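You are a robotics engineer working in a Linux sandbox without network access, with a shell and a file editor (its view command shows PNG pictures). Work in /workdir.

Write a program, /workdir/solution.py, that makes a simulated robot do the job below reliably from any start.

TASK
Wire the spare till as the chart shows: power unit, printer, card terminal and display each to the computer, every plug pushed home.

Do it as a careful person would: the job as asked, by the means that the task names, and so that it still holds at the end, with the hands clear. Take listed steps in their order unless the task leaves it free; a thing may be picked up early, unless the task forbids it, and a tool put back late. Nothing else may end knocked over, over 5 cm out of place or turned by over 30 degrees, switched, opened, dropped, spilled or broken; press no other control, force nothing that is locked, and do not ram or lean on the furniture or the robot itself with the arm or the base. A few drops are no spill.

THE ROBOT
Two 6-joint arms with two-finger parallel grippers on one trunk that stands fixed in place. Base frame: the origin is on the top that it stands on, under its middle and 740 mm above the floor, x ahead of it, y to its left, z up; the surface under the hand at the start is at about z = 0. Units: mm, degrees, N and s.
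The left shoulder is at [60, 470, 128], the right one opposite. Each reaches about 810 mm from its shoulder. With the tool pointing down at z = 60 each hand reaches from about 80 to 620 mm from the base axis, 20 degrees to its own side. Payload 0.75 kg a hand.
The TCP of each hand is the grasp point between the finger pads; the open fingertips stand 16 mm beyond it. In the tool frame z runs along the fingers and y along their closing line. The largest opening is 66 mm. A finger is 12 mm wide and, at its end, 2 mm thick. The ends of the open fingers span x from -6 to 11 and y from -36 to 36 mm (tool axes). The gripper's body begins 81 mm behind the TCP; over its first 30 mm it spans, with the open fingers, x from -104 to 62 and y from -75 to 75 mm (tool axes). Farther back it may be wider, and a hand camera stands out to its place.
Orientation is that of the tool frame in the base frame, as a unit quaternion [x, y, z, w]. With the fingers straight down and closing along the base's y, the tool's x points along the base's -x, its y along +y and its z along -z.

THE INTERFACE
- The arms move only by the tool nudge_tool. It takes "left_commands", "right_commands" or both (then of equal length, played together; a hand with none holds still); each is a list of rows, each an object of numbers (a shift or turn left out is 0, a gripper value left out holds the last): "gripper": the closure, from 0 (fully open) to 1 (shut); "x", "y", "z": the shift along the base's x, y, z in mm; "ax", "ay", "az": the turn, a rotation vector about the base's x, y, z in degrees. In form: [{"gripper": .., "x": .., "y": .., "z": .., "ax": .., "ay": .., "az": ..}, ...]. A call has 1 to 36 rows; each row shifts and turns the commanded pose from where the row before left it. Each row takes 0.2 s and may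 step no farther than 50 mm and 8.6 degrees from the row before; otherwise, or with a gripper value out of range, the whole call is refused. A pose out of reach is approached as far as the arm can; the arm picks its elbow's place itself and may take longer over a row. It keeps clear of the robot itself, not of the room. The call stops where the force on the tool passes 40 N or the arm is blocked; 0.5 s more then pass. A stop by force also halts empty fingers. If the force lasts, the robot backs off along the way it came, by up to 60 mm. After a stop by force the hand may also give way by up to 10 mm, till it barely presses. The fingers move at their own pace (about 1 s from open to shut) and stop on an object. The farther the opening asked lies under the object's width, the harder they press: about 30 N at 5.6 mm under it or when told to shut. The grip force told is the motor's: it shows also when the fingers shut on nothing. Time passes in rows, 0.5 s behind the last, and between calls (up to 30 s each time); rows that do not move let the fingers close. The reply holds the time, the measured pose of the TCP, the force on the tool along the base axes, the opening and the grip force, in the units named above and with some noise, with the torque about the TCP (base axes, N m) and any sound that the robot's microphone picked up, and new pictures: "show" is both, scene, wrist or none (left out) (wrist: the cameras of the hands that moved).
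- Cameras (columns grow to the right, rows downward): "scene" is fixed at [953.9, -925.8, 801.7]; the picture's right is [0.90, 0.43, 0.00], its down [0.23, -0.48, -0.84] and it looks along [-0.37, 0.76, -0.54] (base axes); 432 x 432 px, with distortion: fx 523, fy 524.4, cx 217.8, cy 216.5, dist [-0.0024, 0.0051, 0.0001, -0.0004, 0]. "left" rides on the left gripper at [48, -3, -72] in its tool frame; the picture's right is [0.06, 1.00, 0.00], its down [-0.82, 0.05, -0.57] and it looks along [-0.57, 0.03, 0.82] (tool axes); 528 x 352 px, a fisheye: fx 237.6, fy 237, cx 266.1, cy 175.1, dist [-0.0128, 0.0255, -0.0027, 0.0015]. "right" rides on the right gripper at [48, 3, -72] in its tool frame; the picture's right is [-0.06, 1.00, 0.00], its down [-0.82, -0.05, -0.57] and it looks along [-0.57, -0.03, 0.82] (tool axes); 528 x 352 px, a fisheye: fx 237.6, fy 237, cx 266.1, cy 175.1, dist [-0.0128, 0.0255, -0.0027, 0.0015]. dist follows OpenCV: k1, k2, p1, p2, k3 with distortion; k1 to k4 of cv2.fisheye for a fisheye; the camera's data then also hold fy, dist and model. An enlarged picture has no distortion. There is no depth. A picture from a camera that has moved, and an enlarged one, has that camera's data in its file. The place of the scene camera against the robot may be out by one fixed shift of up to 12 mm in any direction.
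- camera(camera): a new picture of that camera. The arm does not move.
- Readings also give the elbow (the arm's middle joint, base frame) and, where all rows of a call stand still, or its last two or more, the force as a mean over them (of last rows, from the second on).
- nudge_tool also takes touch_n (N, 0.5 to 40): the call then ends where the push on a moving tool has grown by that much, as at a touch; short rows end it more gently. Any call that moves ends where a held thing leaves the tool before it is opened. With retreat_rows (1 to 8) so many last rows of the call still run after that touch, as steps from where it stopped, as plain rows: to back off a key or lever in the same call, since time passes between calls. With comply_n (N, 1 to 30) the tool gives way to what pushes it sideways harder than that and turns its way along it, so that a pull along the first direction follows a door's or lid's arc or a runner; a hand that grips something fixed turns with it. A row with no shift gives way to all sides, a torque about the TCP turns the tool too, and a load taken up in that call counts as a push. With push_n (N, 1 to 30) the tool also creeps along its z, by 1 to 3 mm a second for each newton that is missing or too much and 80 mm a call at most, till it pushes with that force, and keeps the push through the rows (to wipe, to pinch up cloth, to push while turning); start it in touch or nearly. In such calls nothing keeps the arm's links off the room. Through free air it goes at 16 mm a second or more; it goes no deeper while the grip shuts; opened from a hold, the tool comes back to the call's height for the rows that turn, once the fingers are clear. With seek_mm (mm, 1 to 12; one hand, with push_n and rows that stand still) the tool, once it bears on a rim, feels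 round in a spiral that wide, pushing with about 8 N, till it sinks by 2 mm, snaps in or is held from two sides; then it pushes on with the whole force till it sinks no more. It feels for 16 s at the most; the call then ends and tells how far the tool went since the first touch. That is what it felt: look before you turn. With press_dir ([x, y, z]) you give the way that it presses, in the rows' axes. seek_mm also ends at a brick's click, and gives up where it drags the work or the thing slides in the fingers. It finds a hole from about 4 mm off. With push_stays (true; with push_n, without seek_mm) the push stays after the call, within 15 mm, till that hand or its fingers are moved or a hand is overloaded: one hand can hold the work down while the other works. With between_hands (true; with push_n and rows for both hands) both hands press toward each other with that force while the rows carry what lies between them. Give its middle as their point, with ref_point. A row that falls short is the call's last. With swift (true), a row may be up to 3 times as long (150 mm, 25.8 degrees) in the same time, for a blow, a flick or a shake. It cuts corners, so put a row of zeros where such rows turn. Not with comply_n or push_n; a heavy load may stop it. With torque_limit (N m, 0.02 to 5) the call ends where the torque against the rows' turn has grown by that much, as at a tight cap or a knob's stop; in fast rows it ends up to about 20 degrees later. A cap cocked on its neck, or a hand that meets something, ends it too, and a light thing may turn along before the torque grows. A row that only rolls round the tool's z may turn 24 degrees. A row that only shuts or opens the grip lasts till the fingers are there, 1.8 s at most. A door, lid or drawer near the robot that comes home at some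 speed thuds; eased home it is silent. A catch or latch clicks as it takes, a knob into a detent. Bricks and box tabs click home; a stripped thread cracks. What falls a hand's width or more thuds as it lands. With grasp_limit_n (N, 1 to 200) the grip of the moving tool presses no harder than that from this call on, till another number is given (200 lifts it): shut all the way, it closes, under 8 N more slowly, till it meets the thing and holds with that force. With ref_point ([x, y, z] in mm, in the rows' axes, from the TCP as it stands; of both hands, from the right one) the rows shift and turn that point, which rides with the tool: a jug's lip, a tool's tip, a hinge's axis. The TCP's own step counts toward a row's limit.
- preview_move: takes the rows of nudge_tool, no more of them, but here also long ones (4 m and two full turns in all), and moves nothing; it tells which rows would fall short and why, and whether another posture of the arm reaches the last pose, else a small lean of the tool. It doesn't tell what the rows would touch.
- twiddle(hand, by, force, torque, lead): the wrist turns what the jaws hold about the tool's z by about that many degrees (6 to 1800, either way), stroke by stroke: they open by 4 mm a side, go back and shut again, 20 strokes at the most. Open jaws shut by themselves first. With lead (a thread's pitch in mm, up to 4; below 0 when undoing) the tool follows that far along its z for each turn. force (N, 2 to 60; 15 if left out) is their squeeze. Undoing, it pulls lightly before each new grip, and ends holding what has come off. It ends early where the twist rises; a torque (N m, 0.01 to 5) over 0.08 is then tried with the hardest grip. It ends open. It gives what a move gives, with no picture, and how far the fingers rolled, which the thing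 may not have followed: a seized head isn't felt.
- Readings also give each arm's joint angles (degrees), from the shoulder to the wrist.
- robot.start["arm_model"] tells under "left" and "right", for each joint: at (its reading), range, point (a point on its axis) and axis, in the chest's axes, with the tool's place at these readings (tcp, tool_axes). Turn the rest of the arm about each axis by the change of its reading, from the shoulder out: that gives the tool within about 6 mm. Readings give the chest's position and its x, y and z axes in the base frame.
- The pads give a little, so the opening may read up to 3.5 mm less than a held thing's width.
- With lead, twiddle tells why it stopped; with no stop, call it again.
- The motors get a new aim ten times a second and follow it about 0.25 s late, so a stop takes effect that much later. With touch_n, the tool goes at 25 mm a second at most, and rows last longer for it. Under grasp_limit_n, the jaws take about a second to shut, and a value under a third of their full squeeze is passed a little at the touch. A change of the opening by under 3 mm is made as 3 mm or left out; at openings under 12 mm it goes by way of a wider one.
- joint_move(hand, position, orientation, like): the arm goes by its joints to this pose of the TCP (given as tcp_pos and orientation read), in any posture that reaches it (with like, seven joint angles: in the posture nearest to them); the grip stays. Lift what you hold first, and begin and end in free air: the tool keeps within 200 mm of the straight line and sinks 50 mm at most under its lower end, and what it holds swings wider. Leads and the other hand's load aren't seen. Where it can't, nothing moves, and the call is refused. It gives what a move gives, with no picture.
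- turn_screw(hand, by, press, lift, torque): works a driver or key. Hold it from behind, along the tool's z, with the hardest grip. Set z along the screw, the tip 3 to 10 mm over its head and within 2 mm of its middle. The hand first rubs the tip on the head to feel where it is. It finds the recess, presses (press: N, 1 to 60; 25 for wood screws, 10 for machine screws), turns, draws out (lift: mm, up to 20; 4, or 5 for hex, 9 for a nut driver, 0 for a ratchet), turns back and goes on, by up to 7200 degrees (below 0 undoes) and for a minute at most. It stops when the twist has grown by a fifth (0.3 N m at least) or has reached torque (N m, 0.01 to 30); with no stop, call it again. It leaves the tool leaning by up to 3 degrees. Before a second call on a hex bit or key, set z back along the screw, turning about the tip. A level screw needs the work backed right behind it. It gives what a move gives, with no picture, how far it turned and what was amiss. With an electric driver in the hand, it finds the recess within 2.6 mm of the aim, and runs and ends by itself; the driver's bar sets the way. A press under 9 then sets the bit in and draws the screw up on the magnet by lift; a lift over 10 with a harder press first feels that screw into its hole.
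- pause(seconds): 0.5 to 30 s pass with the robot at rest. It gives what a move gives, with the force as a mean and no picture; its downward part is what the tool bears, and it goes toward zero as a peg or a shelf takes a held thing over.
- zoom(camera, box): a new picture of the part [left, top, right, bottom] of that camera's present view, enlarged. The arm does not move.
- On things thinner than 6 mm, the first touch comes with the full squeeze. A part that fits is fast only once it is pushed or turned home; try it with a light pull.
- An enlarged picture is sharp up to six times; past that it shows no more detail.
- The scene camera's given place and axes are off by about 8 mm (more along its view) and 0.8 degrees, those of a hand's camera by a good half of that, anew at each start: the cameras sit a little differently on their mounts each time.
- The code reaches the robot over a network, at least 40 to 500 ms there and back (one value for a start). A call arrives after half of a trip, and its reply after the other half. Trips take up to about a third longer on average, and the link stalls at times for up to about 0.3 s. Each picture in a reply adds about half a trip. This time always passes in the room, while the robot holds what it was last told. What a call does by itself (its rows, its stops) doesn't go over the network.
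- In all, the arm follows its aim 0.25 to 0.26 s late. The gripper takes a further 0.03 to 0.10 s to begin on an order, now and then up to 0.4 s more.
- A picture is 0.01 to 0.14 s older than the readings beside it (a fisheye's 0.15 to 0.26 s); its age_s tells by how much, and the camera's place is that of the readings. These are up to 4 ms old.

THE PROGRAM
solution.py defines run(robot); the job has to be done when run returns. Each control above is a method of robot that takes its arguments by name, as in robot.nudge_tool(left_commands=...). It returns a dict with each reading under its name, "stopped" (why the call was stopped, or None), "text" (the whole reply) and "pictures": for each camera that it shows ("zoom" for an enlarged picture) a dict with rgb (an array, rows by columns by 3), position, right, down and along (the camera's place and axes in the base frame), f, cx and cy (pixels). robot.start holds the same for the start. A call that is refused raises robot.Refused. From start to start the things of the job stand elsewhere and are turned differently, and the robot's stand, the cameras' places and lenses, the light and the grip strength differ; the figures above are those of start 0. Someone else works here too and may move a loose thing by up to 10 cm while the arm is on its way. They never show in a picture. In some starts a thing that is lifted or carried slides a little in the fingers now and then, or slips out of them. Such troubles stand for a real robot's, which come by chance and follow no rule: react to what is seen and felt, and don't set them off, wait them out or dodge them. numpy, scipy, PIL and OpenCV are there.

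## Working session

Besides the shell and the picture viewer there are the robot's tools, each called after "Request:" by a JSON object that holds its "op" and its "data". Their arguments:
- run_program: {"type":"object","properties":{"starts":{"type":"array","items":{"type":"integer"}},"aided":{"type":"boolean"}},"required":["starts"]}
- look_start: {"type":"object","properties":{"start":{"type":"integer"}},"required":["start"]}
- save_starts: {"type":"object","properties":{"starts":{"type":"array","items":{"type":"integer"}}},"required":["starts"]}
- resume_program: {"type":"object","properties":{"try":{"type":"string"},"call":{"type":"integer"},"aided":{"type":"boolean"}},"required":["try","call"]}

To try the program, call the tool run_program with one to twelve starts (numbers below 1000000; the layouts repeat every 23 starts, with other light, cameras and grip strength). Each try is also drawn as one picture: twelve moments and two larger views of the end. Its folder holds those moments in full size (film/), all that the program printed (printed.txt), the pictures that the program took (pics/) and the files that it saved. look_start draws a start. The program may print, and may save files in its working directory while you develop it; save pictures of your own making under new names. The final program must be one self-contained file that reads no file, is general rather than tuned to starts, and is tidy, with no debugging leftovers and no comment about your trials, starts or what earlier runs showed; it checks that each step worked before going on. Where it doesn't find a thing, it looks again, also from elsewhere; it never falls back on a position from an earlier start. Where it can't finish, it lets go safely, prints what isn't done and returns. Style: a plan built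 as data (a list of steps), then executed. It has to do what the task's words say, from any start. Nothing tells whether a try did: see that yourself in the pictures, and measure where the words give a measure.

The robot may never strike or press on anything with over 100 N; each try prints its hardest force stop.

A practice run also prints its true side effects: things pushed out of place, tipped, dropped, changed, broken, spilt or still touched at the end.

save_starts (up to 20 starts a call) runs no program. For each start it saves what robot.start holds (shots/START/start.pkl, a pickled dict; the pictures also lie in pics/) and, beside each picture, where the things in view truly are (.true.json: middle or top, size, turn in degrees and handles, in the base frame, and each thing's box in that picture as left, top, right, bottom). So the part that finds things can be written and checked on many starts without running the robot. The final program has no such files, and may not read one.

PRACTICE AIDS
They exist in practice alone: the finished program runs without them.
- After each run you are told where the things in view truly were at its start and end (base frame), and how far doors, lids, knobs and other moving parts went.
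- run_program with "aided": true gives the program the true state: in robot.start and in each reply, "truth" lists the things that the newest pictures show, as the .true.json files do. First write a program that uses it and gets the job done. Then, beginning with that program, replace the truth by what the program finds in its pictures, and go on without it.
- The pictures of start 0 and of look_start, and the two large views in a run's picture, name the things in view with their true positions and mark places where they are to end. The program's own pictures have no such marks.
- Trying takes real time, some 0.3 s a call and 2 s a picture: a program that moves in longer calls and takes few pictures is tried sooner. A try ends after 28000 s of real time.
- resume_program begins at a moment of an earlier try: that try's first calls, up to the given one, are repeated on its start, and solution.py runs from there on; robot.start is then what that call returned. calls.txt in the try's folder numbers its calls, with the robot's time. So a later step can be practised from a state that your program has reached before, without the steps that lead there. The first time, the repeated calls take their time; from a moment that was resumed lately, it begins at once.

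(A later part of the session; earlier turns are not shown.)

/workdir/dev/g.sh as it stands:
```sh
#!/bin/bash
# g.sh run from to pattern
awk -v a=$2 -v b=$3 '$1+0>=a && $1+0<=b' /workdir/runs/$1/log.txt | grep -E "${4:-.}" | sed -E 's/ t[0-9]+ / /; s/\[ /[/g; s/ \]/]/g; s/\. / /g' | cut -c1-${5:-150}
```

```bash
cd /workdir/dev; ls ../shots | tr '\n' ' '; cat u.py; ./g.sh 034_start42 1140 1345 'PICK|PUT|PRINT|!' 100 | tr '\n' ';'; echo; ./g.sh 034_start36 605 650 'survey|HAUL|cord |LOOK' 130; ./g.sh 034_start39 380 900 'survey' 130 | grep -E '\(\)|[0-9]{5}' | head -12
```

```text
0 1 10 11 12 13 14 15 16 17 18 19 2 20 21 22 3 4 5 6 7 8 9 import pickle,json,cv2,numpy as np
from scipy.spatial.transform import Rotation as Rot
np.set_printoptions(precision=2,suppress=True,linewidth=170)
def start(i): return pickle.load(open(f'/workdir/shots/{i}/start.pkl','rb'))
def truth(i):
    T={}
    for c in ['scene','left','right']:
        for t in json.load(open(f'/workdir/shots/{i}/pics/000_{c}.true.json'))['things']:
            T[(t['name'],tuple(t.get('centre',t.get('top',[]))))]=t
    return list(T.values())
def ray(p,u,v):
    d=np.array([(u-p['cx'])/p['f'],(v-p['cy'])/p.get('fy',p['f']),1.0])
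    return np.array([p['right'],p['down'],p['along']]).T@d
def hit(p,u,v,ax,val):
    d=ray(p,u,v); return p['position']+d*(val-p['position'][ax])/d[ax]
def grid(ims,n,fn,s=1):
    h=max(i.shape[0] for i in ims); w=max(i.shape[1] for i in ims)
    ims=[cv2.copyMakeBorder(np.ascontiguousarray(i),0,h-i.shape[0],0,w-i.shape[1],cv2.BORDER_CONSTANT) for i in ims]
    while len(ims)%n: ims.append(np.zeros_like(ims[0]))
    g=np.vstack([np.hstack(ims[r:r+n]) for r in range(0,len(ims),n)])
    if s!=1: g=cv2.resize(g,None,fx=s,fy=s,interpolation=cv2.INTER_AREA if s<1 else cv2.INTER_CUBIC)
    cv2.imwrite(fn,g[:,:,::-1])
def mosaic(tiles):
    f=tiles[0]['f']; B=np.array([[-t['cx']/t['f'],-t['cy']/t['f'],(t['rgb'].shape[1]-t['cx'])/t['f'],(t['rgb'].shape[0]-t['cy'])/t['f']] for t in tiles])*f
    lo=np.floor(B[:,:2].min(0)); w,h=np.ceil(B[:,2:].max(0)-lo).astype(int); M=np.zeros((h,w,3),np.uint8)
    for t,b in zip(tiles,B):
        x0,y0=np.floor(b[:2]-lo).astype(int); x1,y1=np.ceil(b[2:]-lo).astype(int); k=t['f']/f
        A=np.array([[k,0,(x0+lo[0]+.5)*k+t['cx']-.5],[0,k,(y0+lo[1]+.5)*k+t['cy']-.5]])
        M[y0:y1,x0:x1]=cv2.warpAffine(t['rgb'],A,(x1-x0,y1-y0),flags=cv2.INTER_LINEAR|cv2.WARP_INVERSE_MAP,borderMode=cv2.BORDER_REPLICATE)
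    return {**tiles[0],'rgb':M,'cx':-lo[0],'cy':-lo[1]}
def yawof(T): return np.degrees(np.arctan2(T[1,0],T[0,0]))
1160 ! snap;1175 PICK right green [554 28 236.] [-2 180 -37 0 0.];1190 PUT right [517.9 -23.2 20 -179.4 36 -129.6];1208 PICK right green [520 -21 229.] [-2 180 -25 0 0.];1223 PUT right [519 -37.8 20.1 -179.7 23.7 -141.4];1241 PICK right green [521 -37 220.] [-2 180 -25 0 0.];1253 PUT right [540.6 -36.5 20.1 179.7 24.1 -143.6];1271 PICK right green [540 -38 219.] [-2 180 -25 0 0.];1284 PUT right [540.2 -37.3 20.2 -179.4 24.1 -143.1];1302 PICK right green [538 -36 218.] [-2 180 -25 0 0.];1312 PRINT Setback in trying to connect the display: the jaws shut to 21.6 mm, which is not the plug;1327 PICK right green [538 -36 219.] [-2 180 -25 0 0.];1342 PUT right [520.3 -21.1 20.1 179.8 24.2 -143.4];
623 survey yellow ([638 330 256.] [587 335 257.]) (796 2130 2205 1053)
623 HAUL left yellow 0.23 0.23 [649.9 646.1] [0 -90 0.] to TUG False
628 cord [8.5 -65.5 27.] 0.30
628 PRINT Setback in trying to lay the yellow lead before its sockets: the cord is not where it was seen
639 survey yellow ([587 335 257.] [638 330 256.]) (798 2123 2208 1049)
639 HAUL left yellow 0.52 0.52 [656.2 645.1] [0 90 0.] to TUG False
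644 cord [6.8 -19.1 9.] 0.25
644 PRINT Setback in trying to lay the yellow lead before its sockets: the cord is not where it was seen
837 survey green () (779 777 879 1082)
841 survey green () (779 777 879 1402)
844 survey green () (779 777 879 1831)
847 survey green () (779 777 879 2368)
```

```bash
cd /workdir/dev; wc -l src/*.py dbg.py hooks.py; cat mk.sh; cat dbg.py hooks.py; cat src/a_base.py
```

```text
   238 src/a_base.py
   398 src/b_vision.py
   251 src/c_rig.py
   214 src/d_bench.py
   378 src/e_grips.py
   642 src/f_job.py
    78 dbg.py
    15 hooks.py
  2214 total
#!/bin/bash
# usage: mk.sh 'steps=4' | mk.sh "resume=('020_start0',123),only=True"
cd /workdir/dev; cat src/*.py > main.py; python -c "import main" || exit 1
cat > /workdir/solution.py <<F
import sys; sys.path.insert(0,'/workdir/dev')
import dbg
def run(robot): dbg.run(robot,$1)
F
"""dev wrapper: logging, checkpoints"""
import sys,os,pickle,time,traceback,glob,json,numpy as np,cv2
import main as M
np.set_printoptions(precision=1,suppress=True,linewidth=200)
class Proxy:
    def __init__(s,robot,n=0): s._r=robot; s.start=robot.start; s.Refused=robot.Refused; s.n=n; s.last=robot.start; s.truth=None
    def __getattr__(s,name):
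        f=getattr(s._r,name)
        def g(**k):
            try: r=f(**k)
            except s.Refused as e: log('REFUSED',name,str(e)[:200]); raise
            s.n+=1
            if s.n>1350: raise SystemError('cap')
            if 'clock' in r: s.last=r
            if r.get('truth') and r.get('pictures'): s.truth=r['truth']
            if r.get('stopped') or r.get('heard'): log('  !',r.get('stopped') or '',r.get('heard',''))
            return r
        return g
P=None; F=None; OUT=None; LAG=[]; STEP=0
def fmt(a):
    if isinstance(a,np.ndarray) and a.shape==(4,4): return str(np.r_[a[:3,3],M.Rotation.from_matrix(a[:3,:3]).as_euler('xyz',degrees=True)])
    if isinstance(a,M.Arm): return a.side
    if isinstance(a,(float,np.floating)): return '%.2f'%a
    if isinstance(a,(list,tuple)): return '('+' '.join(map(fmt,a))+')'
    return str(a)
def log(*a):
    OUT.write('%d t%.0f '%(P.n,P.last.get('clock',0))+' '.join(' '.join(map(fmt,a)).split())+'\n'); OUT.flush()
M.DBG=log; M.print=lambda *a:log('PRINT',*a)
def hook(obj,name,before=None,after=None):
    f=getattr(obj,name)
    def g(*a,**k):
        if before: before(*a,**k)
        r=f(*a,**k)
        if after: after(r,*a,**k)
        return r
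    g.__name__=name; setattr(obj,name,g)
def saveview(v,name):
    cv2.imwrite(f'w{P.n:04d}_{name}.jpg',np.clip(v.img,0,255).astype(np.uint8)[...,::-1],[cv2.IMWRITE_JPEG_QUALITY,96,cv2.IMWRITE_JPEG_SAMPLING_FACTOR,cv2.IMWRITE_JPEG_SAMPLING_FACTOR_444])
    VIEWS[P.n]=dict(name=name,focal=v.focal,centre=v.centre,pose=v.pose,jpg=open(f'w{P.n:04d}_{name}.jpg','rb').read(),hidden=cv2.imencode('.png',v.hidden)[1]); os.remove(f'w{P.n:04d}_{name}.jpg')
VIEWS={}; CK={}
def checkpoint(what,*args):
    if "haul" in vars(F): return
    r=F.rig.robot; F.rig.robot=None
    CK[P.n]=pickle.dumps((F,STEP,what,args)); F.rig.robot=r; log('CK',what)
def truth(c):
    return [np.r_[t['centre'],M.wrap(t['yaw']+90),t.get('tilt',0)] for t in (P.truth or []) if t['name']==c+' plug']
def holdfmt(h):
    p=M.apply(h,M.PAD[:3,3]); return np.r_[p,np.degrees(np.arctan2(-h[0,2],-h[2,2])),np.degrees(h[1,2]),np.degrees(h[1,0])]
def note(kind):
    def after(r,view,*a,**k):
        if P.n in VIEWS: VIEWS[P.n].setdefault('fits',[]).append((kind,a,r))
    return after
hook(M.Rig,'hand_view',after=lambda v,rig,arm,box:(saveview(v,arm.side),VIEWS[P.n].update(tool=arm.pose,gap=arm.gap)))
hook(M.Rig,'scene_view',after=lambda v,*a:saveview(v,'scene'))
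hook(M.Rig,'follow',before=lambda rig,c,*a:LAG.append({arm.side:[arm.reading] for arm in c}),after=lambda r,rig,c,*a:[LAG[-1][arm.side].extend([arm.reading,arm.aim,np.array(c[arm])[-2:]-arm.offsets,arm.lag.copy(),P.n]) for arm in c])
hook(M,'refine_plug',after=note('plug')); hook(M,'fit_socket',after=note('socket'))
exec(open('/workdir/dev/hooks.py').read())
def run(robot,resume=None,steps=None,only=False,exp=None):
    global P,F,OUT,STEP
    OUT=open('log.txt','w'); P=Proxy(robot); t0=time.time(); c0=time.process_time(); first=0
    try:
        if resume:
            d,n=resume; F,STEP,what,args=pickle.loads(pickle.load(open(glob.glob(f'/workdir/runs/{d}/data.pkl')[0],'rb'))['ck'][n]); P.n=n; F.rig.robot=P; first=STEP
            globals()['ARGS']=args
            if what!='step' and not exp:
                try: getattr(F,what)(*args); first+=1
                except M.Trouble as t: log('PRINT trouble',t); F.let_go()
        else: F=M.Fitter(P)
        for STEP in range(first,0 if only else steps or 22):
            plan=M.SURVEY+M.wiring_plan(F.snags,STEP>3 and F.bench.cramped)
            if STEP>=len(plan): break
            log('== STEP',STEP,plan[STEP][0]); checkpoint('step')
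            if not F.attempt(*plan[STEP]): log('PRINT Not done')
        if exp: exec(open('/workdir/dev/'+exp).read(),{**vars(M),'F':F,'log':log,'truth':truth,'P':P})
        if not only: F.park(*F.rig.arms); F.bench.table_view()
    except Exception: log(traceback.format_exc())
    log('END real %.0f cpu %.0f filled %d'%(time.time()-t0,time.process_time()-c0,len(F.bench.filled)))
    pickle.dump(dict(views=VIEWS,ck=CK,lag=LAG),open('data.pkl','wb'))
xyy=lambda p:np.r_[p[:2,3],M.yaw_of(p)%360].round()
hook(M,'refine_plug',after=lambda r,*a:log('  plugfit',r))
hook(M,'fit_socket',after=lambda r,*a:log('  socketfit',r))
hook(M,'fit_mount',after=lambda r,m,s:log('  mount',M.untwist(M.inverse(m)@r)))
hook(M.Bench,'calibrate',after=lambda r,b:log('  cal',len(b.sightings),b.errors[:18],np.r_[b.row[:2,3],M.yaw_of(b.row)],np.array([y for s,y in b.along.items() if s.device!='computer'])))
hook(M.Bench,'note_leads',after=lambda r,b,v,c,s:log('  survey',c,[xyy(p) for p in b.plugs],[len(x) for x in b.cords.values()]))
hook(M.Fitter,'find_chart',after=lambda r,f,*a:log('  chart',f.bench.chart))
hook(M.Fitter,'find_lead',after=lambda r,f,c,*a:checkpoint('step'))
hook(M.Fitter,'look_at',before=lambda f,t,*a:log('LOOK',t))
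hook(M.Fitter,'pick',before=lambda f,arm,c,p,g:log('PICK',arm,c,xyy(p),np.array(g)))
hook(M.Fitter,'haul',before=lambda f,c,h:log('HAUL',h.pinch.arm,c,h.cost,h.pinch.cost,h.pinch.spot[:2],np.array(h.pinch[3:6]),'to','TUG' if h.lay is None else xyy(h.lay),h.final))
hook(M,'see_hold',after=lambda r,rig,arm,c,*a:log('  hold',holdfmt(r),'gap',arm.gap,truth(c)))
hook(M.Fitter,'put_down',before=lambda f,arm,t:log('PUT',arm,t))
hook(M.Fitter,'plug_in',before=lambda f,arm,s,h:(log('PLUG',arm,s),checkpoint('plug_in',arm,s,h)))
hook(M.Insertion,'withdraw',after=lambda r,i:log('withdraw',r,i.place))
"""Wires the spare till: each coloured lead joins the computer to the device labelled in its colour.

Lengths are in mm and angles in degrees. Poses are 4 x 4 frames. A plug's x points to its tip, a
socket's x into its device, and the z of both is up.
"""
from collections import namedtuple
from contextlib import suppress
from itertools import combinations, cycle, permutations, product

import cv2
import numpy as np
from scipy.ndimage import gaussian_filter, map_coordinates
from scipy.sparse.csgraph import dijkstra
from scipy.spatial import cKDTree
from scipy.spatial.transform import Rotation

# ------------------------------------------------------------------------------ the things of the job

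DEVICES = {"red": "power unit", "blue": "printer", "yellow": "card terminal", "green": "display"}
COLOURS = tuple(DEVICES)
HUES = {"red": (0, 27), "blue": (222, 36), "yellow": (52, 24), "green": (125, 44)}

BODY = {colour: np.array([15, 10.5 if colour == "green" else 8, 6.0]) for colour in COLOURS}
TIP = {"red": (9.6, 2.72, 2.72), "blue": (9, 6, 2.25), "yellow": (13, 5.87, 4), "green": (9, 7, 2.25)}
ROUNDING, RELIEF, CHAMFER, LYING_Z = 1.85, 10.0, 1.65, 6.0
RIM = {"red": (3.7, 3.7), "blue": (7.1, 3.15), "yellow": (6.95, 4.95), "green": (8.1, 3.15)}
LABEL, LABEL_UP, SOCKET_Z, SOCKET_PITCH = (20.1, 6.3), 19.7, 36.0, 52.0
CORD_Z, LEAD_WIDTH = 2.0, 50.0  # a slack lead lies in a U, with its plugs side by side
BEND_BACK, HALF_LEAD = 228.0, 243.0  # from the plugs to the U's bend, straight and along the cord
TABLE_FRONT, TABLE_HALF, ROW_HALF = 245.0, 700.0, 375.0  # from the middle of the computer's face
TAG_Z, TAG_PITCH, CHART_HALF, CHART_TOP = 309.0, 94.0, 215.0, 420.0

# Boxes of a housing: from and to behind its face, half width, height.
HOUSINGS = {
    "computer": [(0, 140, 110, 72)],
    "power unit": [(0, 110, 30, 70)],
    "printer": [(0, 140, 55, 96), (33, 108, 48, 108), (98, 112, 40, 135)],
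    "card terminal": [(0, 150, 40, 72)],
    "display": [(0, 75, 50, 70), (46, 74, 67, 138)],
}


class Trouble(Exception):
    """A step did not work."""


# ------------------------------------------------------------------------------------------ geometry

X, Y, Z = range(3)
CORNERS = np.array(list(product((-1.0, 1.0), repeat=3)))


def shift(x=0.0, y=0.0, z=0.0):
    place = np.stack(np.broadcast_arrays(x, y, z), -1)
    T = np.tile(np.eye(4), place.shape[:-1] + (1, 1))
    T[..., :3, 3] = place
    return T


def turn(axis, angle):
    T = np.tile(np.eye(4), np.shape(angle) + (1, 1))
    i, j = (axis + 1) % 3, (axis + 2) % 3
    T[..., i, i] = T[..., j, j] = np.cos(np.radians(angle))
    T[..., j, i] = np.sin(np.radians(angle))
    T[..., i, j] = -T[..., j, i]
    return T


def flat(x, y, z, yaw):
    return shift(x, y, z) @ turn(Z, yaw)


def frame(rotation, place):
    T = shift(*place)
    T[:3, :3] = rotation.as_matrix()
    return T


def twist(x):
    return frame(Rotation.from_rotvec(np.radians(x[3:6])), x[:3])


def untwist(T):
    return np.r_[T[:3, 3], Rotation.from_matrix(T[:3, :3]).as_rotvec(degrees=True)]


def apply(T, points):
    points = np.asarray(points, float)
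    if T.ndim == 2:
        return points @ T[:3, :3].T + T[:3, 3]
    return points @ np.swapaxes(T[..., :3, :3], -1, -2) + T[..., None, :3, 3]


def step_between(A, B):
    """Shift and rotation vector, in the base's axes, that lead from pose A to pose B."""
    return np.r_[B[:3, 3] - A[:3, 3], untwist(B @ inverse(A))[3:]]


def bearing(v):
    return np.degrees(np.arctan2(v[..., 1], v[..., 0]))


def yaw_of(T):
    return bearing(T[..., 0])


def wrap(angle):
    return (angle + 180) % 360 - 180


def length(v):
    return np.linalg.norm(v, axis=-1)


def unit(v):
    return np.asarray(v, float) / np.maximum(length(v), 1e-12)[..., None]


inverse = np.linalg.inv


def solve(residuals, x, spread, scale=1.0, rounds=2):
    """Robust Gauss-Newton fit of values that are expected within their spread of zero."""
    x, spread = np.array(x, float), np.asarray(spread, float)
    for _ in range(rounds):
        r = residuals(x) / scale
        J = np.stack([(residuals(x + d) / scale - r) * 1e3 for d in np.eye(len(x)) * 1e-3], 1)
        step = np.zeros(len(x))
        for _ in range(4):
            w = 1 / (1 + ((r + J @ step) / 2) ** 2)
            step = -np.linalg.solve(J.T @ (J * w[:, None]) + np.diag(spread ** -2), J.T @ (w * r) + x / spread ** 2)
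        x += step
    return x


# ---------------------------------------------------------------------------------------- kinematics

SIDES = {"left": 1, "right": -1}
UPPER_ARM, FOREARM, HAND, KINK = 305.9, 300.0, 199.7, 11.24
JOINT_LOW, JOINT_HIGH = np.array([-175, -104, 2, -175, -105, -175]), np.array([175, 70, 178, 175, 126, 175])
JOINT_SIGNS = {"left": np.array([-1, 1, 1, -1, 1, -1]), "right": np.ones(6)}
FULL_REACH = 602.5


def shoulder(side):
    return np.array([60.0, 470.0 * SIDES[side], 128.0])


def stretch(side, poses):
    return length(poses[..., :2, 3] - shoulder(side)[:2])


def links(side, joints):
    """Frames of the upper arm, the forearm and the tool."""
    q = np.moveaxis(np.asarray(joints, float), -1, 0)
    upper = shift(*shoulder(side)) @ turn(Z, q[0]) @ turn(Y, q[1] + KINK)
    fore = upper @ shift(z=UPPER_ARM) @ turn(Y, q[2] - KINK)
    return upper, fore, fore @ shift(z=FOREARM) @ turn(Z, q[3]) @ turn(Y, q[4]) @ turn(Z, q[5]) @ shift(z=HAND)


def tool_at(side, joints):
    return links(side, joints)[2]


def wrist_of(side, tool):
    return tool[..., :3, 3] - HAND * tool[..., :3, 2] - shoulder(side)


def joints_for(side, tool):
    """Joint angles for a pose of the tool. Out of reach, the arm stretches towards it."""
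    wrist = wrist_of(side, tool)
    span = np.clip(length(wrist), 50, FULL_REACH)
    bend = np.arccos((span ** 2 - UPPER_ARM ** 2 - FOREARM ** 2) / (2 * UPPER_ARM * FOREARM))
    pitch = np.arctan2(length(wrist[..., :2]), wrist[..., 2]) - np.arctan2(
        FOREARM * np.sin(bend), UPPER_ARM + FOREARM * np.cos(bend))
    waist, pitch, bend = np.degrees([np.arctan2(wrist[..., 1], wrist[..., 0]), pitch, bend])
    M = turn(Y, -pitch - bend) @ turn(Z, -waist) @ tool
    hand = np.degrees([np.arctan2(M[..., 1, 2], M[..., 0, 2]), np.arccos(np.clip(M[..., 2, 2], -1, 1)),
                       np.arctan2(M[..., 2, 1], -M[..., 2, 0])])
    return np.stack([waist, pitch - KINK, bend + KINK, *hand], -1)


def jacobian(side, joints, carried=np.eye(4)):
    """Step of a frame that rides on the tool, for one degree of each joint."""
    here = tool_at(side, joints) @ carried
    return np.stack([100 * step_between(here, T) for T in tool_at(side, joints + np.eye(6) / 100) @ carried], 1)


def pointing_down(heading, lean=0.0):
    """The tool with its camera behind the heading; with a lean, the wrist is ahead of the fingers."""
    return turn(Z, heading) @ turn(Y, 180 + np.asarray(lean))


def lattice(xs, ys, zs):
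    return np.array(list(product(xs, ys, zs)), float)


def finger_rings(gap):
    """Corners of cross-sections of both fingers, from the tips up."""
    return np.array([[lattice((-1.5 - 0.364 * up, 8.4 + 0.196 * up + 0.2 * max(up - 35, 0)),
                              (s * (gap / 2 + 0.075 * up), s * (gap / 2 + min(1.7 + 0.447 * up, 26))), [16 - up])
                      for up in (0, 8, 16, 26, 36, 46, 56, 66, 73)] for s in (-1, 1)])


GRIPPER_HULL = np.concatenate([
    lattice((-19, 19), np.linspace(-76, 76, 7), [-72]), lattice((-35, 35), (-25, 0, 25), (-72, -97)),
    lattice((46, 68), (-13, 13), (-71, -93)), lattice((-60, -79, -98), (-23, 0, 23), [-96]),
    lattice([-109], (-23, 23), [-117]), lattice((-35, 35), (-35, 35), (-150, -200))])
LINK_HULL = lattice((-30, 30), (-68, -23, 23, 68), np.linspace(30, 330, 11))


def clearance(boxes, points):
    """Least distance of the points from upright boxes, each a frame and its half sizes."""
    least = np.full(points.shape[:-2], np.inf)
    for T, half in boxes:
        beyond = np.abs((points - T[:3, 3]) @ T[:3, :3]) - half
        distance = length(np.maximum(beyond, 0)) + np.minimum(beyond.max(-1), 0)
        least = np.minimum(least, distance.min(-1))
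    return least


def base_clearance(side, tool):
    """Room that the gripper has left at its own arm's base, by which of its sides faces it."""
    outward = (tool[..., :3, 3] - shoulder(side)) * [1, 1, 0]
    x, y = (np.sum(unit(outward) * tool[..., :3, axis], -1) for axis in (X, Y))
    return length(outward) - 134 - 28 * np.maximum(x, 0) - 42 * np.abs(y) + np.maximum(tool[..., 2, 3] - 80, 0)


def arm_clearance(boxes, side, joints, gap):
    """Room between an arm and the boxes. The links and the table get some more than the gripper."""
    upper, fore, tool = links(side, joints)
    body = apply(tool, GRIPPER_HULL)
    hand = np.concatenate([body, apply(tool, finger_rings(gap).reshape(-1, 3))], -2)
    arm = np.concatenate([apply(upper, LINK_HULL), apply(fore, LINK_HULL)], -2)
    return np.min([clearance(boxes, hand), clearance(boxes, arm) - 4, body[..., 2].min(-1) - 15,
                   base_clearance(side, tool)], 0)
```

```bash
cd /workdir/dev; cat src/b_vision.py
```

```text
# -------------------------------------------------------------------------------------------- vision

def white_gains(rgb):
    pixels = np.asarray(rgb)[::3, ::3].reshape(-1, 3).astype(float)
    top = pixels.max(1)
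    pixels = pixels[(top < 252) & (top > 60) & (pixels.min(1) > 0.6 * top)]
    pixels = pixels[pixels.sum(1) >= np.percentile(pixels.sum(1), 60)]
    return (1 / np.median(pixels / pixels.mean(1, keepdims=True), axis=0)).astype(np.float32)


def colourness(img, colour, relative=True):
    hue, saturation, top = cv2.split(cv2.cvtColor(img, cv2.COLOR_RGB2HSV))
    middle, width = HUES[colour]
    return np.clip((width - np.abs(wrap(hue - middle))) / 8, 0, 1) * saturation * top / (top + 30 if relative else 255)


def closing(img, size):
    return cv2.morphologyEx(img, cv2.MORPH_CLOSE, np.ones((size, size)))


def sample(img, uv, outside=np.nan):
    uv = np.asarray(uv, np.float32)
    count = uv.size // 2
    values = cv2.remap(img, np.resize(uv, (count // 1024 + 1, 1024, 2)), None, cv2.INTER_LINEAR,
                       borderValue=(outside,) * 4)
    return values.reshape(-1, *img.shape[2:])[:count].reshape(uv.shape[:-1] + img.shape[2:])


def camera_pose(picture):
    axes = np.array([picture["right"], picture["down"], picture["along"]], float).T
    return frame(Rotation.from_matrix(axes), picture["position"])


class View:
    """An undistorted picture, its camera's pose, and the pixels that are known to show nothing of use."""

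    def __init__(self, picture, gains, pose):
        self.img = np.asarray(picture["rgb"], np.float32) * gains
        self.focal, self.centre = picture["f"], np.array([picture["cx"], picture["cy"]]) - 0.5
        self.pose = pose
        self.hidden = np.zeros(self.img.shape[:2], np.uint8)

    def pixels(self, local):
        return local[..., :2] / np.maximum(local[..., 2:], 1e-3) * self.focal + self.centre

    def project(self, points):
        return self.pixels(apply(inverse(self.pose), points))

    def rays(self, uv):
        xy = (np.asarray(uv, float) - self.centre) / self.focal
        return unit(np.concatenate([xy, np.ones_like(xy[..., :1])], -1)) @ self.pose[:3, :3].T

    def at_height(self, uv, z):
        rays = self.rays(uv)
        return self.pose[:3, 3] + rays * (z - self.pose[2, 3]) / np.minimum(rays[..., 2:], -1e-3)

    def scale_at(self, points):
        return self.focal / np.maximum(apply(inverse(self.pose), points)[..., 2], 1)

    def cover(self, solids, grow=0):
        """The pixels that convex solids, each given by its corners, cover."""
        mask = np.zeros_like(self.hidden)
        for corners in solids:
            hull = cv2.convexHull(np.clip(self.project(corners), -1e4, 1e4).round().astype(np.int32))
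            cv2.fillConvexPoly(mask, hull, 1)
            cv2.polylines(mask, [hull], True, 1, 2 * grow + 1)
        return mask

    def coloured(self, colour):
        return ((colourness(self.img, colour) > 0.24) & (self.hidden == 0)).astype(np.uint8)

    def around(self, point, radius):
        """The part of this view about a point."""
        uv = self.project(point + CORNERS * radius)
        size = np.array(self.img.shape[1::-1])
        u, v = low = np.clip(uv.min(0) - 12, 0, size - 2).astype(int)
        right, bottom = np.clip(uv.max(0) + 12, low + 2, size).astype(int)
        cx, cy = self.centre - low + 0.5
        part = View({"rgb": self.img[v:bottom, u:right], "f": self.focal, "cx": cx, "cy": cy}, 1, self.pose)
        part.hidden = np.ascontiguousarray(self.hidden[v:bottom, u:right])
        return part


def snap(signal, uv, normal, reach, blur, ridge=False):
    """Moves outline points along their normals to the signal's steepest fall, or to its ridge."""
    step, half = (blur / 4, 12) if ridge else (max(0.5, blur / 2), 4)
    lag = np.arange(-half, half + 1) * step / blur
    kernel = (1 - lag ** 2 if ridge else -lag) * np.exp(-0.5 * lag ** 2)
    kernel = (kernel - kernel.mean()) / kernel.clip(0).sum()
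    count = int(np.ceil(reach / step)) + 1 + half
    t = np.arange(-count, count + 1) * step
    profile = sample(signal, uv[:, None] + t[:, None] * normal[:, None])
    response = np.nan_to_num(np.lib.stride_tricks.sliding_window_view(profile, len(kernel), axis=1) @ kernel)
    response = length(response) if response.ndim == 3 else response
    t = t[half:-half]
    k = 1 + np.argmax((response * (1 - 0.4 * (t / t[-1]) ** 2))[:, 1:-1], axis=1)
    a, b, c = (response[np.arange(len(uv)), k + d] for d in (-1, 0, 1))
    offset = t[k] + step * np.clip(0.5 * (c - a) / np.maximum(2 * b - a - c, 1e-9), -1, 1)
    return uv + offset[:, None] * normal, np.where((b >= a) & (b >= c), b, 0)


def fit_outline(view, pose, outline, find, reaches, spread, start=None):
    """Fits a thing's pose to the edges that are found about its outline.

    Gives the pose and the shares of the visible and of the whole outline that lie on edges.
    """
    x = np.zeros(6) if start is None else untwist(inverse(pose) @ start)
    to_camera = inverse(view.pose) @ pose
    for reach in reaches:
        T = to_camera @ twist(x)
        points, along, outward = outline(inverse(T)[:3, 3])
        uv, ahead, outside = (view.pixels(apply(T, points + d)) for d in (0, 0.1 * along, 0.1 * outward))
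        normal = unit(ahead - uv)[:, ::-1] * [1, -1]
        normal *= np.where(np.sum(normal * (outside - uv), 1) < 0, -1, 1)[:, None]
        found, good = find(uv, normal, reach)
        shown = sample(view.hidden, found, 1) == 0
        good &= shown
        if good.sum() < 8:
            return pose, 0.0, 0.0

        def misses(x):
            return np.sum((view.pixels(apply(to_camera @ twist(x), points[good])) - found[good]) * normal[good], 1)

        x = solve(misses, x, spread, max(0.3, reach / 6))
    matched = np.sum(np.abs(misses(x)) < max(0.9, 0.45 * reach))
    return pose @ twist(x), matched / shown.sum(), matched / len(uv)


def edges_of(signal):
    def find(uv, normal, reach):
        found, strength = snap(signal, uv, normal, reach, max(0.8, reach / 8))
        return found, strength > max(0.04, 0.35 * np.percentile(strength, 75))
    return find


def edge(a, b, outward, count):
    """Points of a straight piece of outline, with its direction and the way out at each."""
    a, b = np.asarray(a, float), np.asarray(b, float)
    t = (np.arange(count)[:, None] + 0.5) / count
    return np.stack([a + t * (b - a), np.tile(unit(b - a), (count, 1)), np.tile(outward, (count, 1))])


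def rectangle(half, up, counts):
    w, h = half
    return np.concatenate([piece for s in (-1, 1) for piece in (
        edge([0, 1 - w, up + s * h], [0, w - 1, up + s * h], [0, 0, s], counts[0]),
        edge([0, s * w, up + 0.9 - h], [0, s * w, up + h - 0.9], [0, s, 0], counts[1]))], 1)


def ring(x, radius, count=16):
    a = np.arange(count) * 2 * np.pi / count
    return np.stack([np.full(count, x), radius * np.cos(a), radius * np.sin(a)], 1)


LABEL_OUTLINE = rectangle(LABEL, LABEL_UP, (14, 6))


def rim_outline(colour):
    if colour != "red":
        return rectangle(RIM[colour], 0, (16, 12))
    out = ring(0, 1, 56)
    return np.stack([RIM[colour][0] * out, np.cross([1, 0, 0], out), out])


def plug_solids(colour):
    """Body, strain relief, tip and the start of the cord, each as corners and a rounding."""
    half, (reach, w, h) = BODY[colour], TIP[colour]
    tip = [ring(half[0] + x, w - less) if colour == "red" else
           lattice([half[0] + x], (less - w, w - less), (less - h, h - less))
           for x, less in ((0, 0), (reach - CHAMFER, 0), (reach, CHAMFER))]
    tail = -half[0] - RELIEF
    return [(CORNERS * (half - ROUNDING), ROUNDING), (np.r_[ring(-half[0], 4.17), ring(tail, 2.93)], 0),
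            (np.concatenate(tip), 0), (np.r_[ring(tail, 1.7), ring(tail - 12, 2.2)], 0)]


def plug_outline(colour, eye, parts):
    """The silhouette of a plug's first parts, as seen from the eye."""
    axis = unit(-eye)
    side = unit(np.cross(axis, [0.9, 0.4, 0.01]))

    def seen(points):
        local = (points - eye) @ np.array([side, np.cross(axis, side), axis]).T
        return (length(eye) * local[:, :2] / local[:, 2:]).astype(np.float32)

    hulls = [(corners[cv2.convexHull(seen(corners), returnPoints=False)[:, 0]], rounding)
             for corners, rounding in plug_solids(colour)]
    pieces = []
    for k, (hull, rounding) in enumerate(hulls[:parts]):
        loop = np.r_[hull, hull[:1]]
        run = np.r_[0, np.cumsum(length(np.diff(seen(loop), axis=0)))]
        share, i = np.modf(np.interp(np.arange(0.4, run[-1] - 0.01, 0.8), run, np.arange(len(run))))
        a, b = loop[i.astype(int)], loop[i.astype(int) + 1]
        outward = unit(np.cross(a - eye, b - eye))
        outward *= np.sign(np.sum(outward * (a - hull.mean(0)), 1, keepdims=True))
        points = a + share[:, None] * (b - a) + rounding * outward
        free = np.ones(len(points), bool)
        for m, (other, grown) in enumerate(hulls):
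            tip_behind_body = (k, m) == (0, 2) and eye[0] < BODY[colour][0]
            if m != k and not tip_behind_body:
                polygon = seen(other)
                free &= [cv2.pointPolygonTest(polygon, p, True) < -0.7 - grown for p in seen(points).tolist()]
        pieces.append(np.stack([points, unit(b - a), outward])[:, free])
    return np.concatenate(pieces, 1)


def fit_label(view, colour, pose, spread):
    part = view.around(apply(pose, [0, 0, LABEL_UP]), 26)
    scale = view.scale_at(pose[:3, 3])
    signal = closing(colourness(part.img, colour, False), int(np.clip(2.5 * scale, 2, 15)) | 1)
    reaches = np.maximum(1.5, scale * np.array([4, 2, 1]))
    return fit_outline(part, pose, lambda eye: LABEL_OUTLINE, edges_of(signal), reaches, spread)


def fit_plug(view, colour, pose, spread):
    """Fits a plug's coloured parts, from some millimetres off."""
    part = view.around(pose[:3, 3], 24)
    reaches = np.maximum(1.5, view.scale_at(pose[:3, 3]) * np.array([5, 3, 1.5, 0.8]))
    return fit_outline(part, pose, lambda eye: plug_outline(colour, eye, 2),
                       edges_of(colourness(part.img, colour, False)), reaches, spread)


def refine_plug(view, colour, pose, spread):
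    """Fits a plug with its metal tip, in a picture from close by."""
    scale = max(3.0, view.scale_at(pose[:3, 3]))

    def find(uv, normal, reach):
        found, strength = snap(view.img, uv, normal, reach, 0.2 * scale)
        return found, strength > 18

    return fit_outline(view, pose, lambda eye: plug_outline(colour, eye, 3), find, scale * np.array([1, 0.6, 0.5]),
                       spread, fit_plug(view, colour, pose, spread)[0])


def blobs(mask):
    """Middle, area and direction of each patch in a mask."""
    for contour in cv2.findContours(mask, cv2.RETR_LIST, cv2.CHAIN_APPROX_SIMPLE)[0]:
        m = cv2.moments(cv2.convexHull(contour))
        if m["m00"] >= 40:
            a = 0.5 * np.arctan2(2 * m["mu11"], m["mu20"] - m["mu02"])
            yield np.array([m["m10"], m["m01"]]) / m["m00"], m["m00"], np.array([np.cos(a), np.sin(a)])


def find_labels(view, colour, yaw=None, spread=(8, 8, 1, .3, .3, 8)):
    """Middles of the labels of a colour on dark, upright faces."""
    labels = []
    for uv, area, direction in blobs(closing(view.coloured(colour), 5)):
        p, q = view.at_height([uv, uv + direction], SOCKET_Z + LABEL_UP)
        if not on_bench(p):
            continue
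        inward = np.cross(q - p, [0, 0, 1])
        inward *= np.sign(inward @ (p - view.pose[:3, 3]))
        pose = flat(p[0], p[1], SOCKET_Z, bearing(inward) if yaw is None else yaw)
        expected = cv2.contourArea(cv2.convexHull(view.project(apply(pose, LABEL_OUTLINE[0])).astype(np.float32)))
        if not 0.4 * expected < area < 2 * expected:
            continue
        pose, _, share = fit_label(view, colour, pose, spread)
        surround = sample(view.img, view.project(apply(pose, LABEL_OUTLINE[0] + 3.5 * LABEL_OUTLINE[2])), 0)
        if share > 0.5 and np.median(surround.max(1)) < 150:
            labels.append(apply(pose, [0, 0, LABEL_UP]))
    return labels


def find_tags(view, colour):
    """Middles of the patches of a colour that are as large as the tags on the chart, without their lines."""
    size = int(8 * view.scale_at([200, 0, TAG_Z])) | 1
    mask = cv2.morphologyEx(closing(view.coloured(colour), size), cv2.MORPH_OPEN, np.ones((size + 2, size + 2)))
    spots = [(view.at_height(uv, TAG_Z), area) for uv, area, _ in blobs(mask)]
    return [p for p, area in spots if on_bench(p) and 300 < area / view.scale_at(p) ** 2 < 2600]


def on_bench(points):
    return (np.abs(points[..., 0] - 320) < 450) & (np.abs(points[..., 1]) < 700)


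def find_series(marks, pitch, slack):
    """The frame in which the most marks stand along y at this pitch, in the order of the colours."""
    places = {colour: (i - 1.5) * pitch for i, colour in enumerate(COLOURS)}
    best, best_score = (None, {}), 0
    for first, last in combinations(COLOURS, 2):
        for p, q in product(marks[first], marks[last]):
            along = unit(q - p)
            middle = (p + q - along * (places[first] + places[last])) / 2
            members, score = {}, 0
            for colour in COLOURS:
                misses = [length((m - middle - along * places[colour])[:2]) / slack for m in marks[colour]]
                if misses and min(misses) < 1:
                    members[colour] = marks[colour][np.argmin(misses)]
                    score += 1 - 0.3 * min(misses)
            if len(members) > 1 and score > best_score:
                best, best_score = (flat(*middle[:2], 0, bearing(along) - 90), members), score
    return best


def find_plugs(view, colour, within):
    """Poses of the plugs of a colour that lie on the table, the clearest first."""
    half = BODY[colour]
    probes = np.array([(x, y, 0, 1.0) for x in (-11, -5.5, 0, 5.5, 10) for y in (2 - half[1], 0, half[1] - 2)]
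                      + [(-x, 0, 0, 1.5) for x in (17, 21, 25, 29)] + [(20, 0, 0, -2), (25, 0, 0, -1)]
                      + [(x, s * y, 0, -0.6) for s in (-1, 1)
                         for x, y in ((-24, 8), (-30, 8), (-7, half[1] + 7), (7, half[1] + 7), (22, 6))])
    probes, weights = probes[:, :3], probes[:, 3] / probes[:, 3].clip(0).sum()
    offsets, yaws = lattice(range(-12, 13, 2), range(-12, 13, 2), [0]), np.arange(0, 360, 10)
    mask = closing(view.coloured(colour), 3)
    soft = cv2.GaussianBlur(np.where(view.hidden, np.float32(0.4), mask), (0, 0), 1.2)
    plugs = []
    for _ in range(5):
        v, u = np.nonzero(mask)
        places = view.at_height(np.stack([u, v], 1), half[2])
        thickness = cv2.distanceTransform(mask, cv2.DIST_L2, 5)[v, u] / view.scale_at(places) * within(places)
        if thickness.max(initial=0) < 4.4:
            break
        middle = places[thickness.argmax()]
        scores = sample(soft, view.project(middle + offsets[:, None, None] + apply(turn(Z, yaws), probes)), 0.4) @ weights
        i, j = np.unravel_index(scores.argmax(), scores.shape)
        doubt = 500 / length(middle - view.pose[:3, 3])
        pose, _, share = fit_plug(view, colour, flat(*middle + offsets[i], yaws[j]), (8, 8, doubt, doubt, doubt, 15))
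        score = sample(soft, view.project(apply(pose, probes)), 0.4) @ weights
        if share > 0.3 and score > 0.5:
            plugs.append((share + score, flat(*view.at_height(view.project(pose[:3, 3]), LYING_Z), yaw_of(pose))))
        mask &= 1 - view.cover([apply(pose, CORNERS * half), middle + 4 * CORNERS])
    return [pose for _, pose in sorted(plugs, key=lambda plug: -plug[0])]


def find_crossings(view, lower, upper):
    """Where a cord of one colour runs over one of another, which shows as a gap in the lower."""
    contours = cv2.findContours(view.coloured(lower), cv2.RETR_EXTERNAL, cv2.CHAIN_APPROX_NONE)[0]
    pieces = [contour[:, 0] for contour in contours if cv2.contourArea(contour) > 60]
    cover, places = cv2.dilate(view.coloured(upper), np.ones((5, 5))), []
    for a, b in combinations([piece for piece in pieces if on_bench(view.at_height(piece[0], CORD_Z))], 2):
        distances, nearest = cKDTree(a).query(b)
        gap = np.linspace(a[nearest[distances.argmin()]], b[distances.argmin()], 12)
        ends = view.at_height(gap[[0, -1]], CORD_Z)
        if length(ends[1] - ends[0]) < 75 and sample(cover, gap[3:-3], 0).mean() > 0.4:
            places.append(ends.mean(0))
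    return np.reshape(places, (-1, 3))


def fit_socket(view, colour, pose, search, spread):
    """Fits a socket's bright rim and its label. Gives the pose and the share of them that was found."""
    scale = view.scale_at(pose[:3, 3])
    light = np.log(view.img.min(2) + 25)
    tint = closing(colourness(view.img, colour), int(3.4 * scale) | 1)
    ground = cv2.morphologyEx(cv2.blur(light, (3, 3)), cv2.MORPH_OPEN, np.ones((int(2.2 * scale) | 1,) * 2))
    ridges = np.clip(cv2.GaussianBlur(light - ground, (0, 0), 0.45 * scale) / 0.3, 0, 1) * (tint < 0.2)
    ridges = np.where(view.hidden, 0.3, ridges).astype(np.float32)
    marked = np.where(view.hidden, 0.5, tint > 0.2).astype(np.float32)
    rim, (label, _, outward) = rim_outline(colour), LABEL_OUTLINE
    steps = np.arange(-search, search + 0.1, 0.6) * scale
    moves = np.stack(np.meshgrid(steps, steps), -1).reshape(-1, 1, 2)
    eye, guesses = view.pose[:3, 3], []
    for nearer in (-search / 2, 0, search / 2):
        T = shift(*nearer * unit(eye - pose[:3, 3])) @ pose
        score = sum(weight * sample(image, view.project(apply(T, points)) + moves, 0.3).mean(1)
                    for weight, image, points in ((1, ridges, rim[0]), (1, marked, label - 1.5 * outward),
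                                                  (-1, marked, label + 1.5 * outward)))
        place = eye + view.rays(view.project(T[:3, 3]) + moves[score.argmax(), 0]) * length(T[:3, 3] - eye)
        guesses.append((score.max(), shift(*place - pose[:3, 3]) @ pose))
    count = rim.shape[1]

    def find(uv, normal, reach):
        found, strength = map(np.concatenate, zip(snap(light, uv[:count], normal[:count], reach, 0.45 * scale, True),
                                                  snap(tint, uv[count:], normal[count:], 1.5 * reach, 0.3 * scale)))
        return found, strength > 0.08

    return fit_outline(view, pose, lambda eye: np.concatenate([rim, LABEL_OUTLINE], 1), find,
                       scale * np.array([1.6, 1, 0.5]), spread, max(guesses, key=lambda guess: guess[0])[1])[:2]


def finger_outline(gap):
    y = gap / 2
    return np.concatenate([piece for s in (-1, 1) for piece in (
        edge([8.81, s * (y + 2.59), 14], [13.52, s * (y + 13.32), -10], [1, 0, 0.5], 12),
        edge([7.42, s * y, 16], [-0.48, s * y, 16], [0, -s, 0], 8),
        edge([-2.21, s * (y + 0.2), 14], [-12.4, s * (y + 3), -14], [0, -s, 0], 10))], 1)


def fit_mount(mount, shots):
    """Where a hand's camera sits, from the fingers' edges in views at several openings."""
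    x = np.zeros(6)
    for reach in (40, 25, 12, 6, 3):
        edges = []
        for view, gap in shots:
            points, along, outward = finger_outline(gap)
            uv, ahead, outside = (view.pixels(apply(inverse(mount @ twist(x)), points + d))
                                  for d in (0, 0.1 * along, 0.1 * outward))
            normal = unit(ahead - uv)[:, ::-1] * [1, -1]
            normal *= np.sign(np.sum(normal * (outside - uv), 1))[:, None]
            found, strength = snap(-np.log(view.img.max(2) + 25), uv, normal, reach, max(1, reach / 10))
            edges.append((view, points, found, normal * (strength > 0.3)[:, None]))

        def misses(x):
            T = inverse(mount @ twist(x))
            return np.concatenate([np.sum((v.pixels(apply(T, p)) - f) * n, 1) for v, p, f, n in edges])

        x = solve(misses, x, (2.2, 2.2, 5.5, .35, .35, .35), max(0.5, reach / 8))
    return mount @ twist(x)
```

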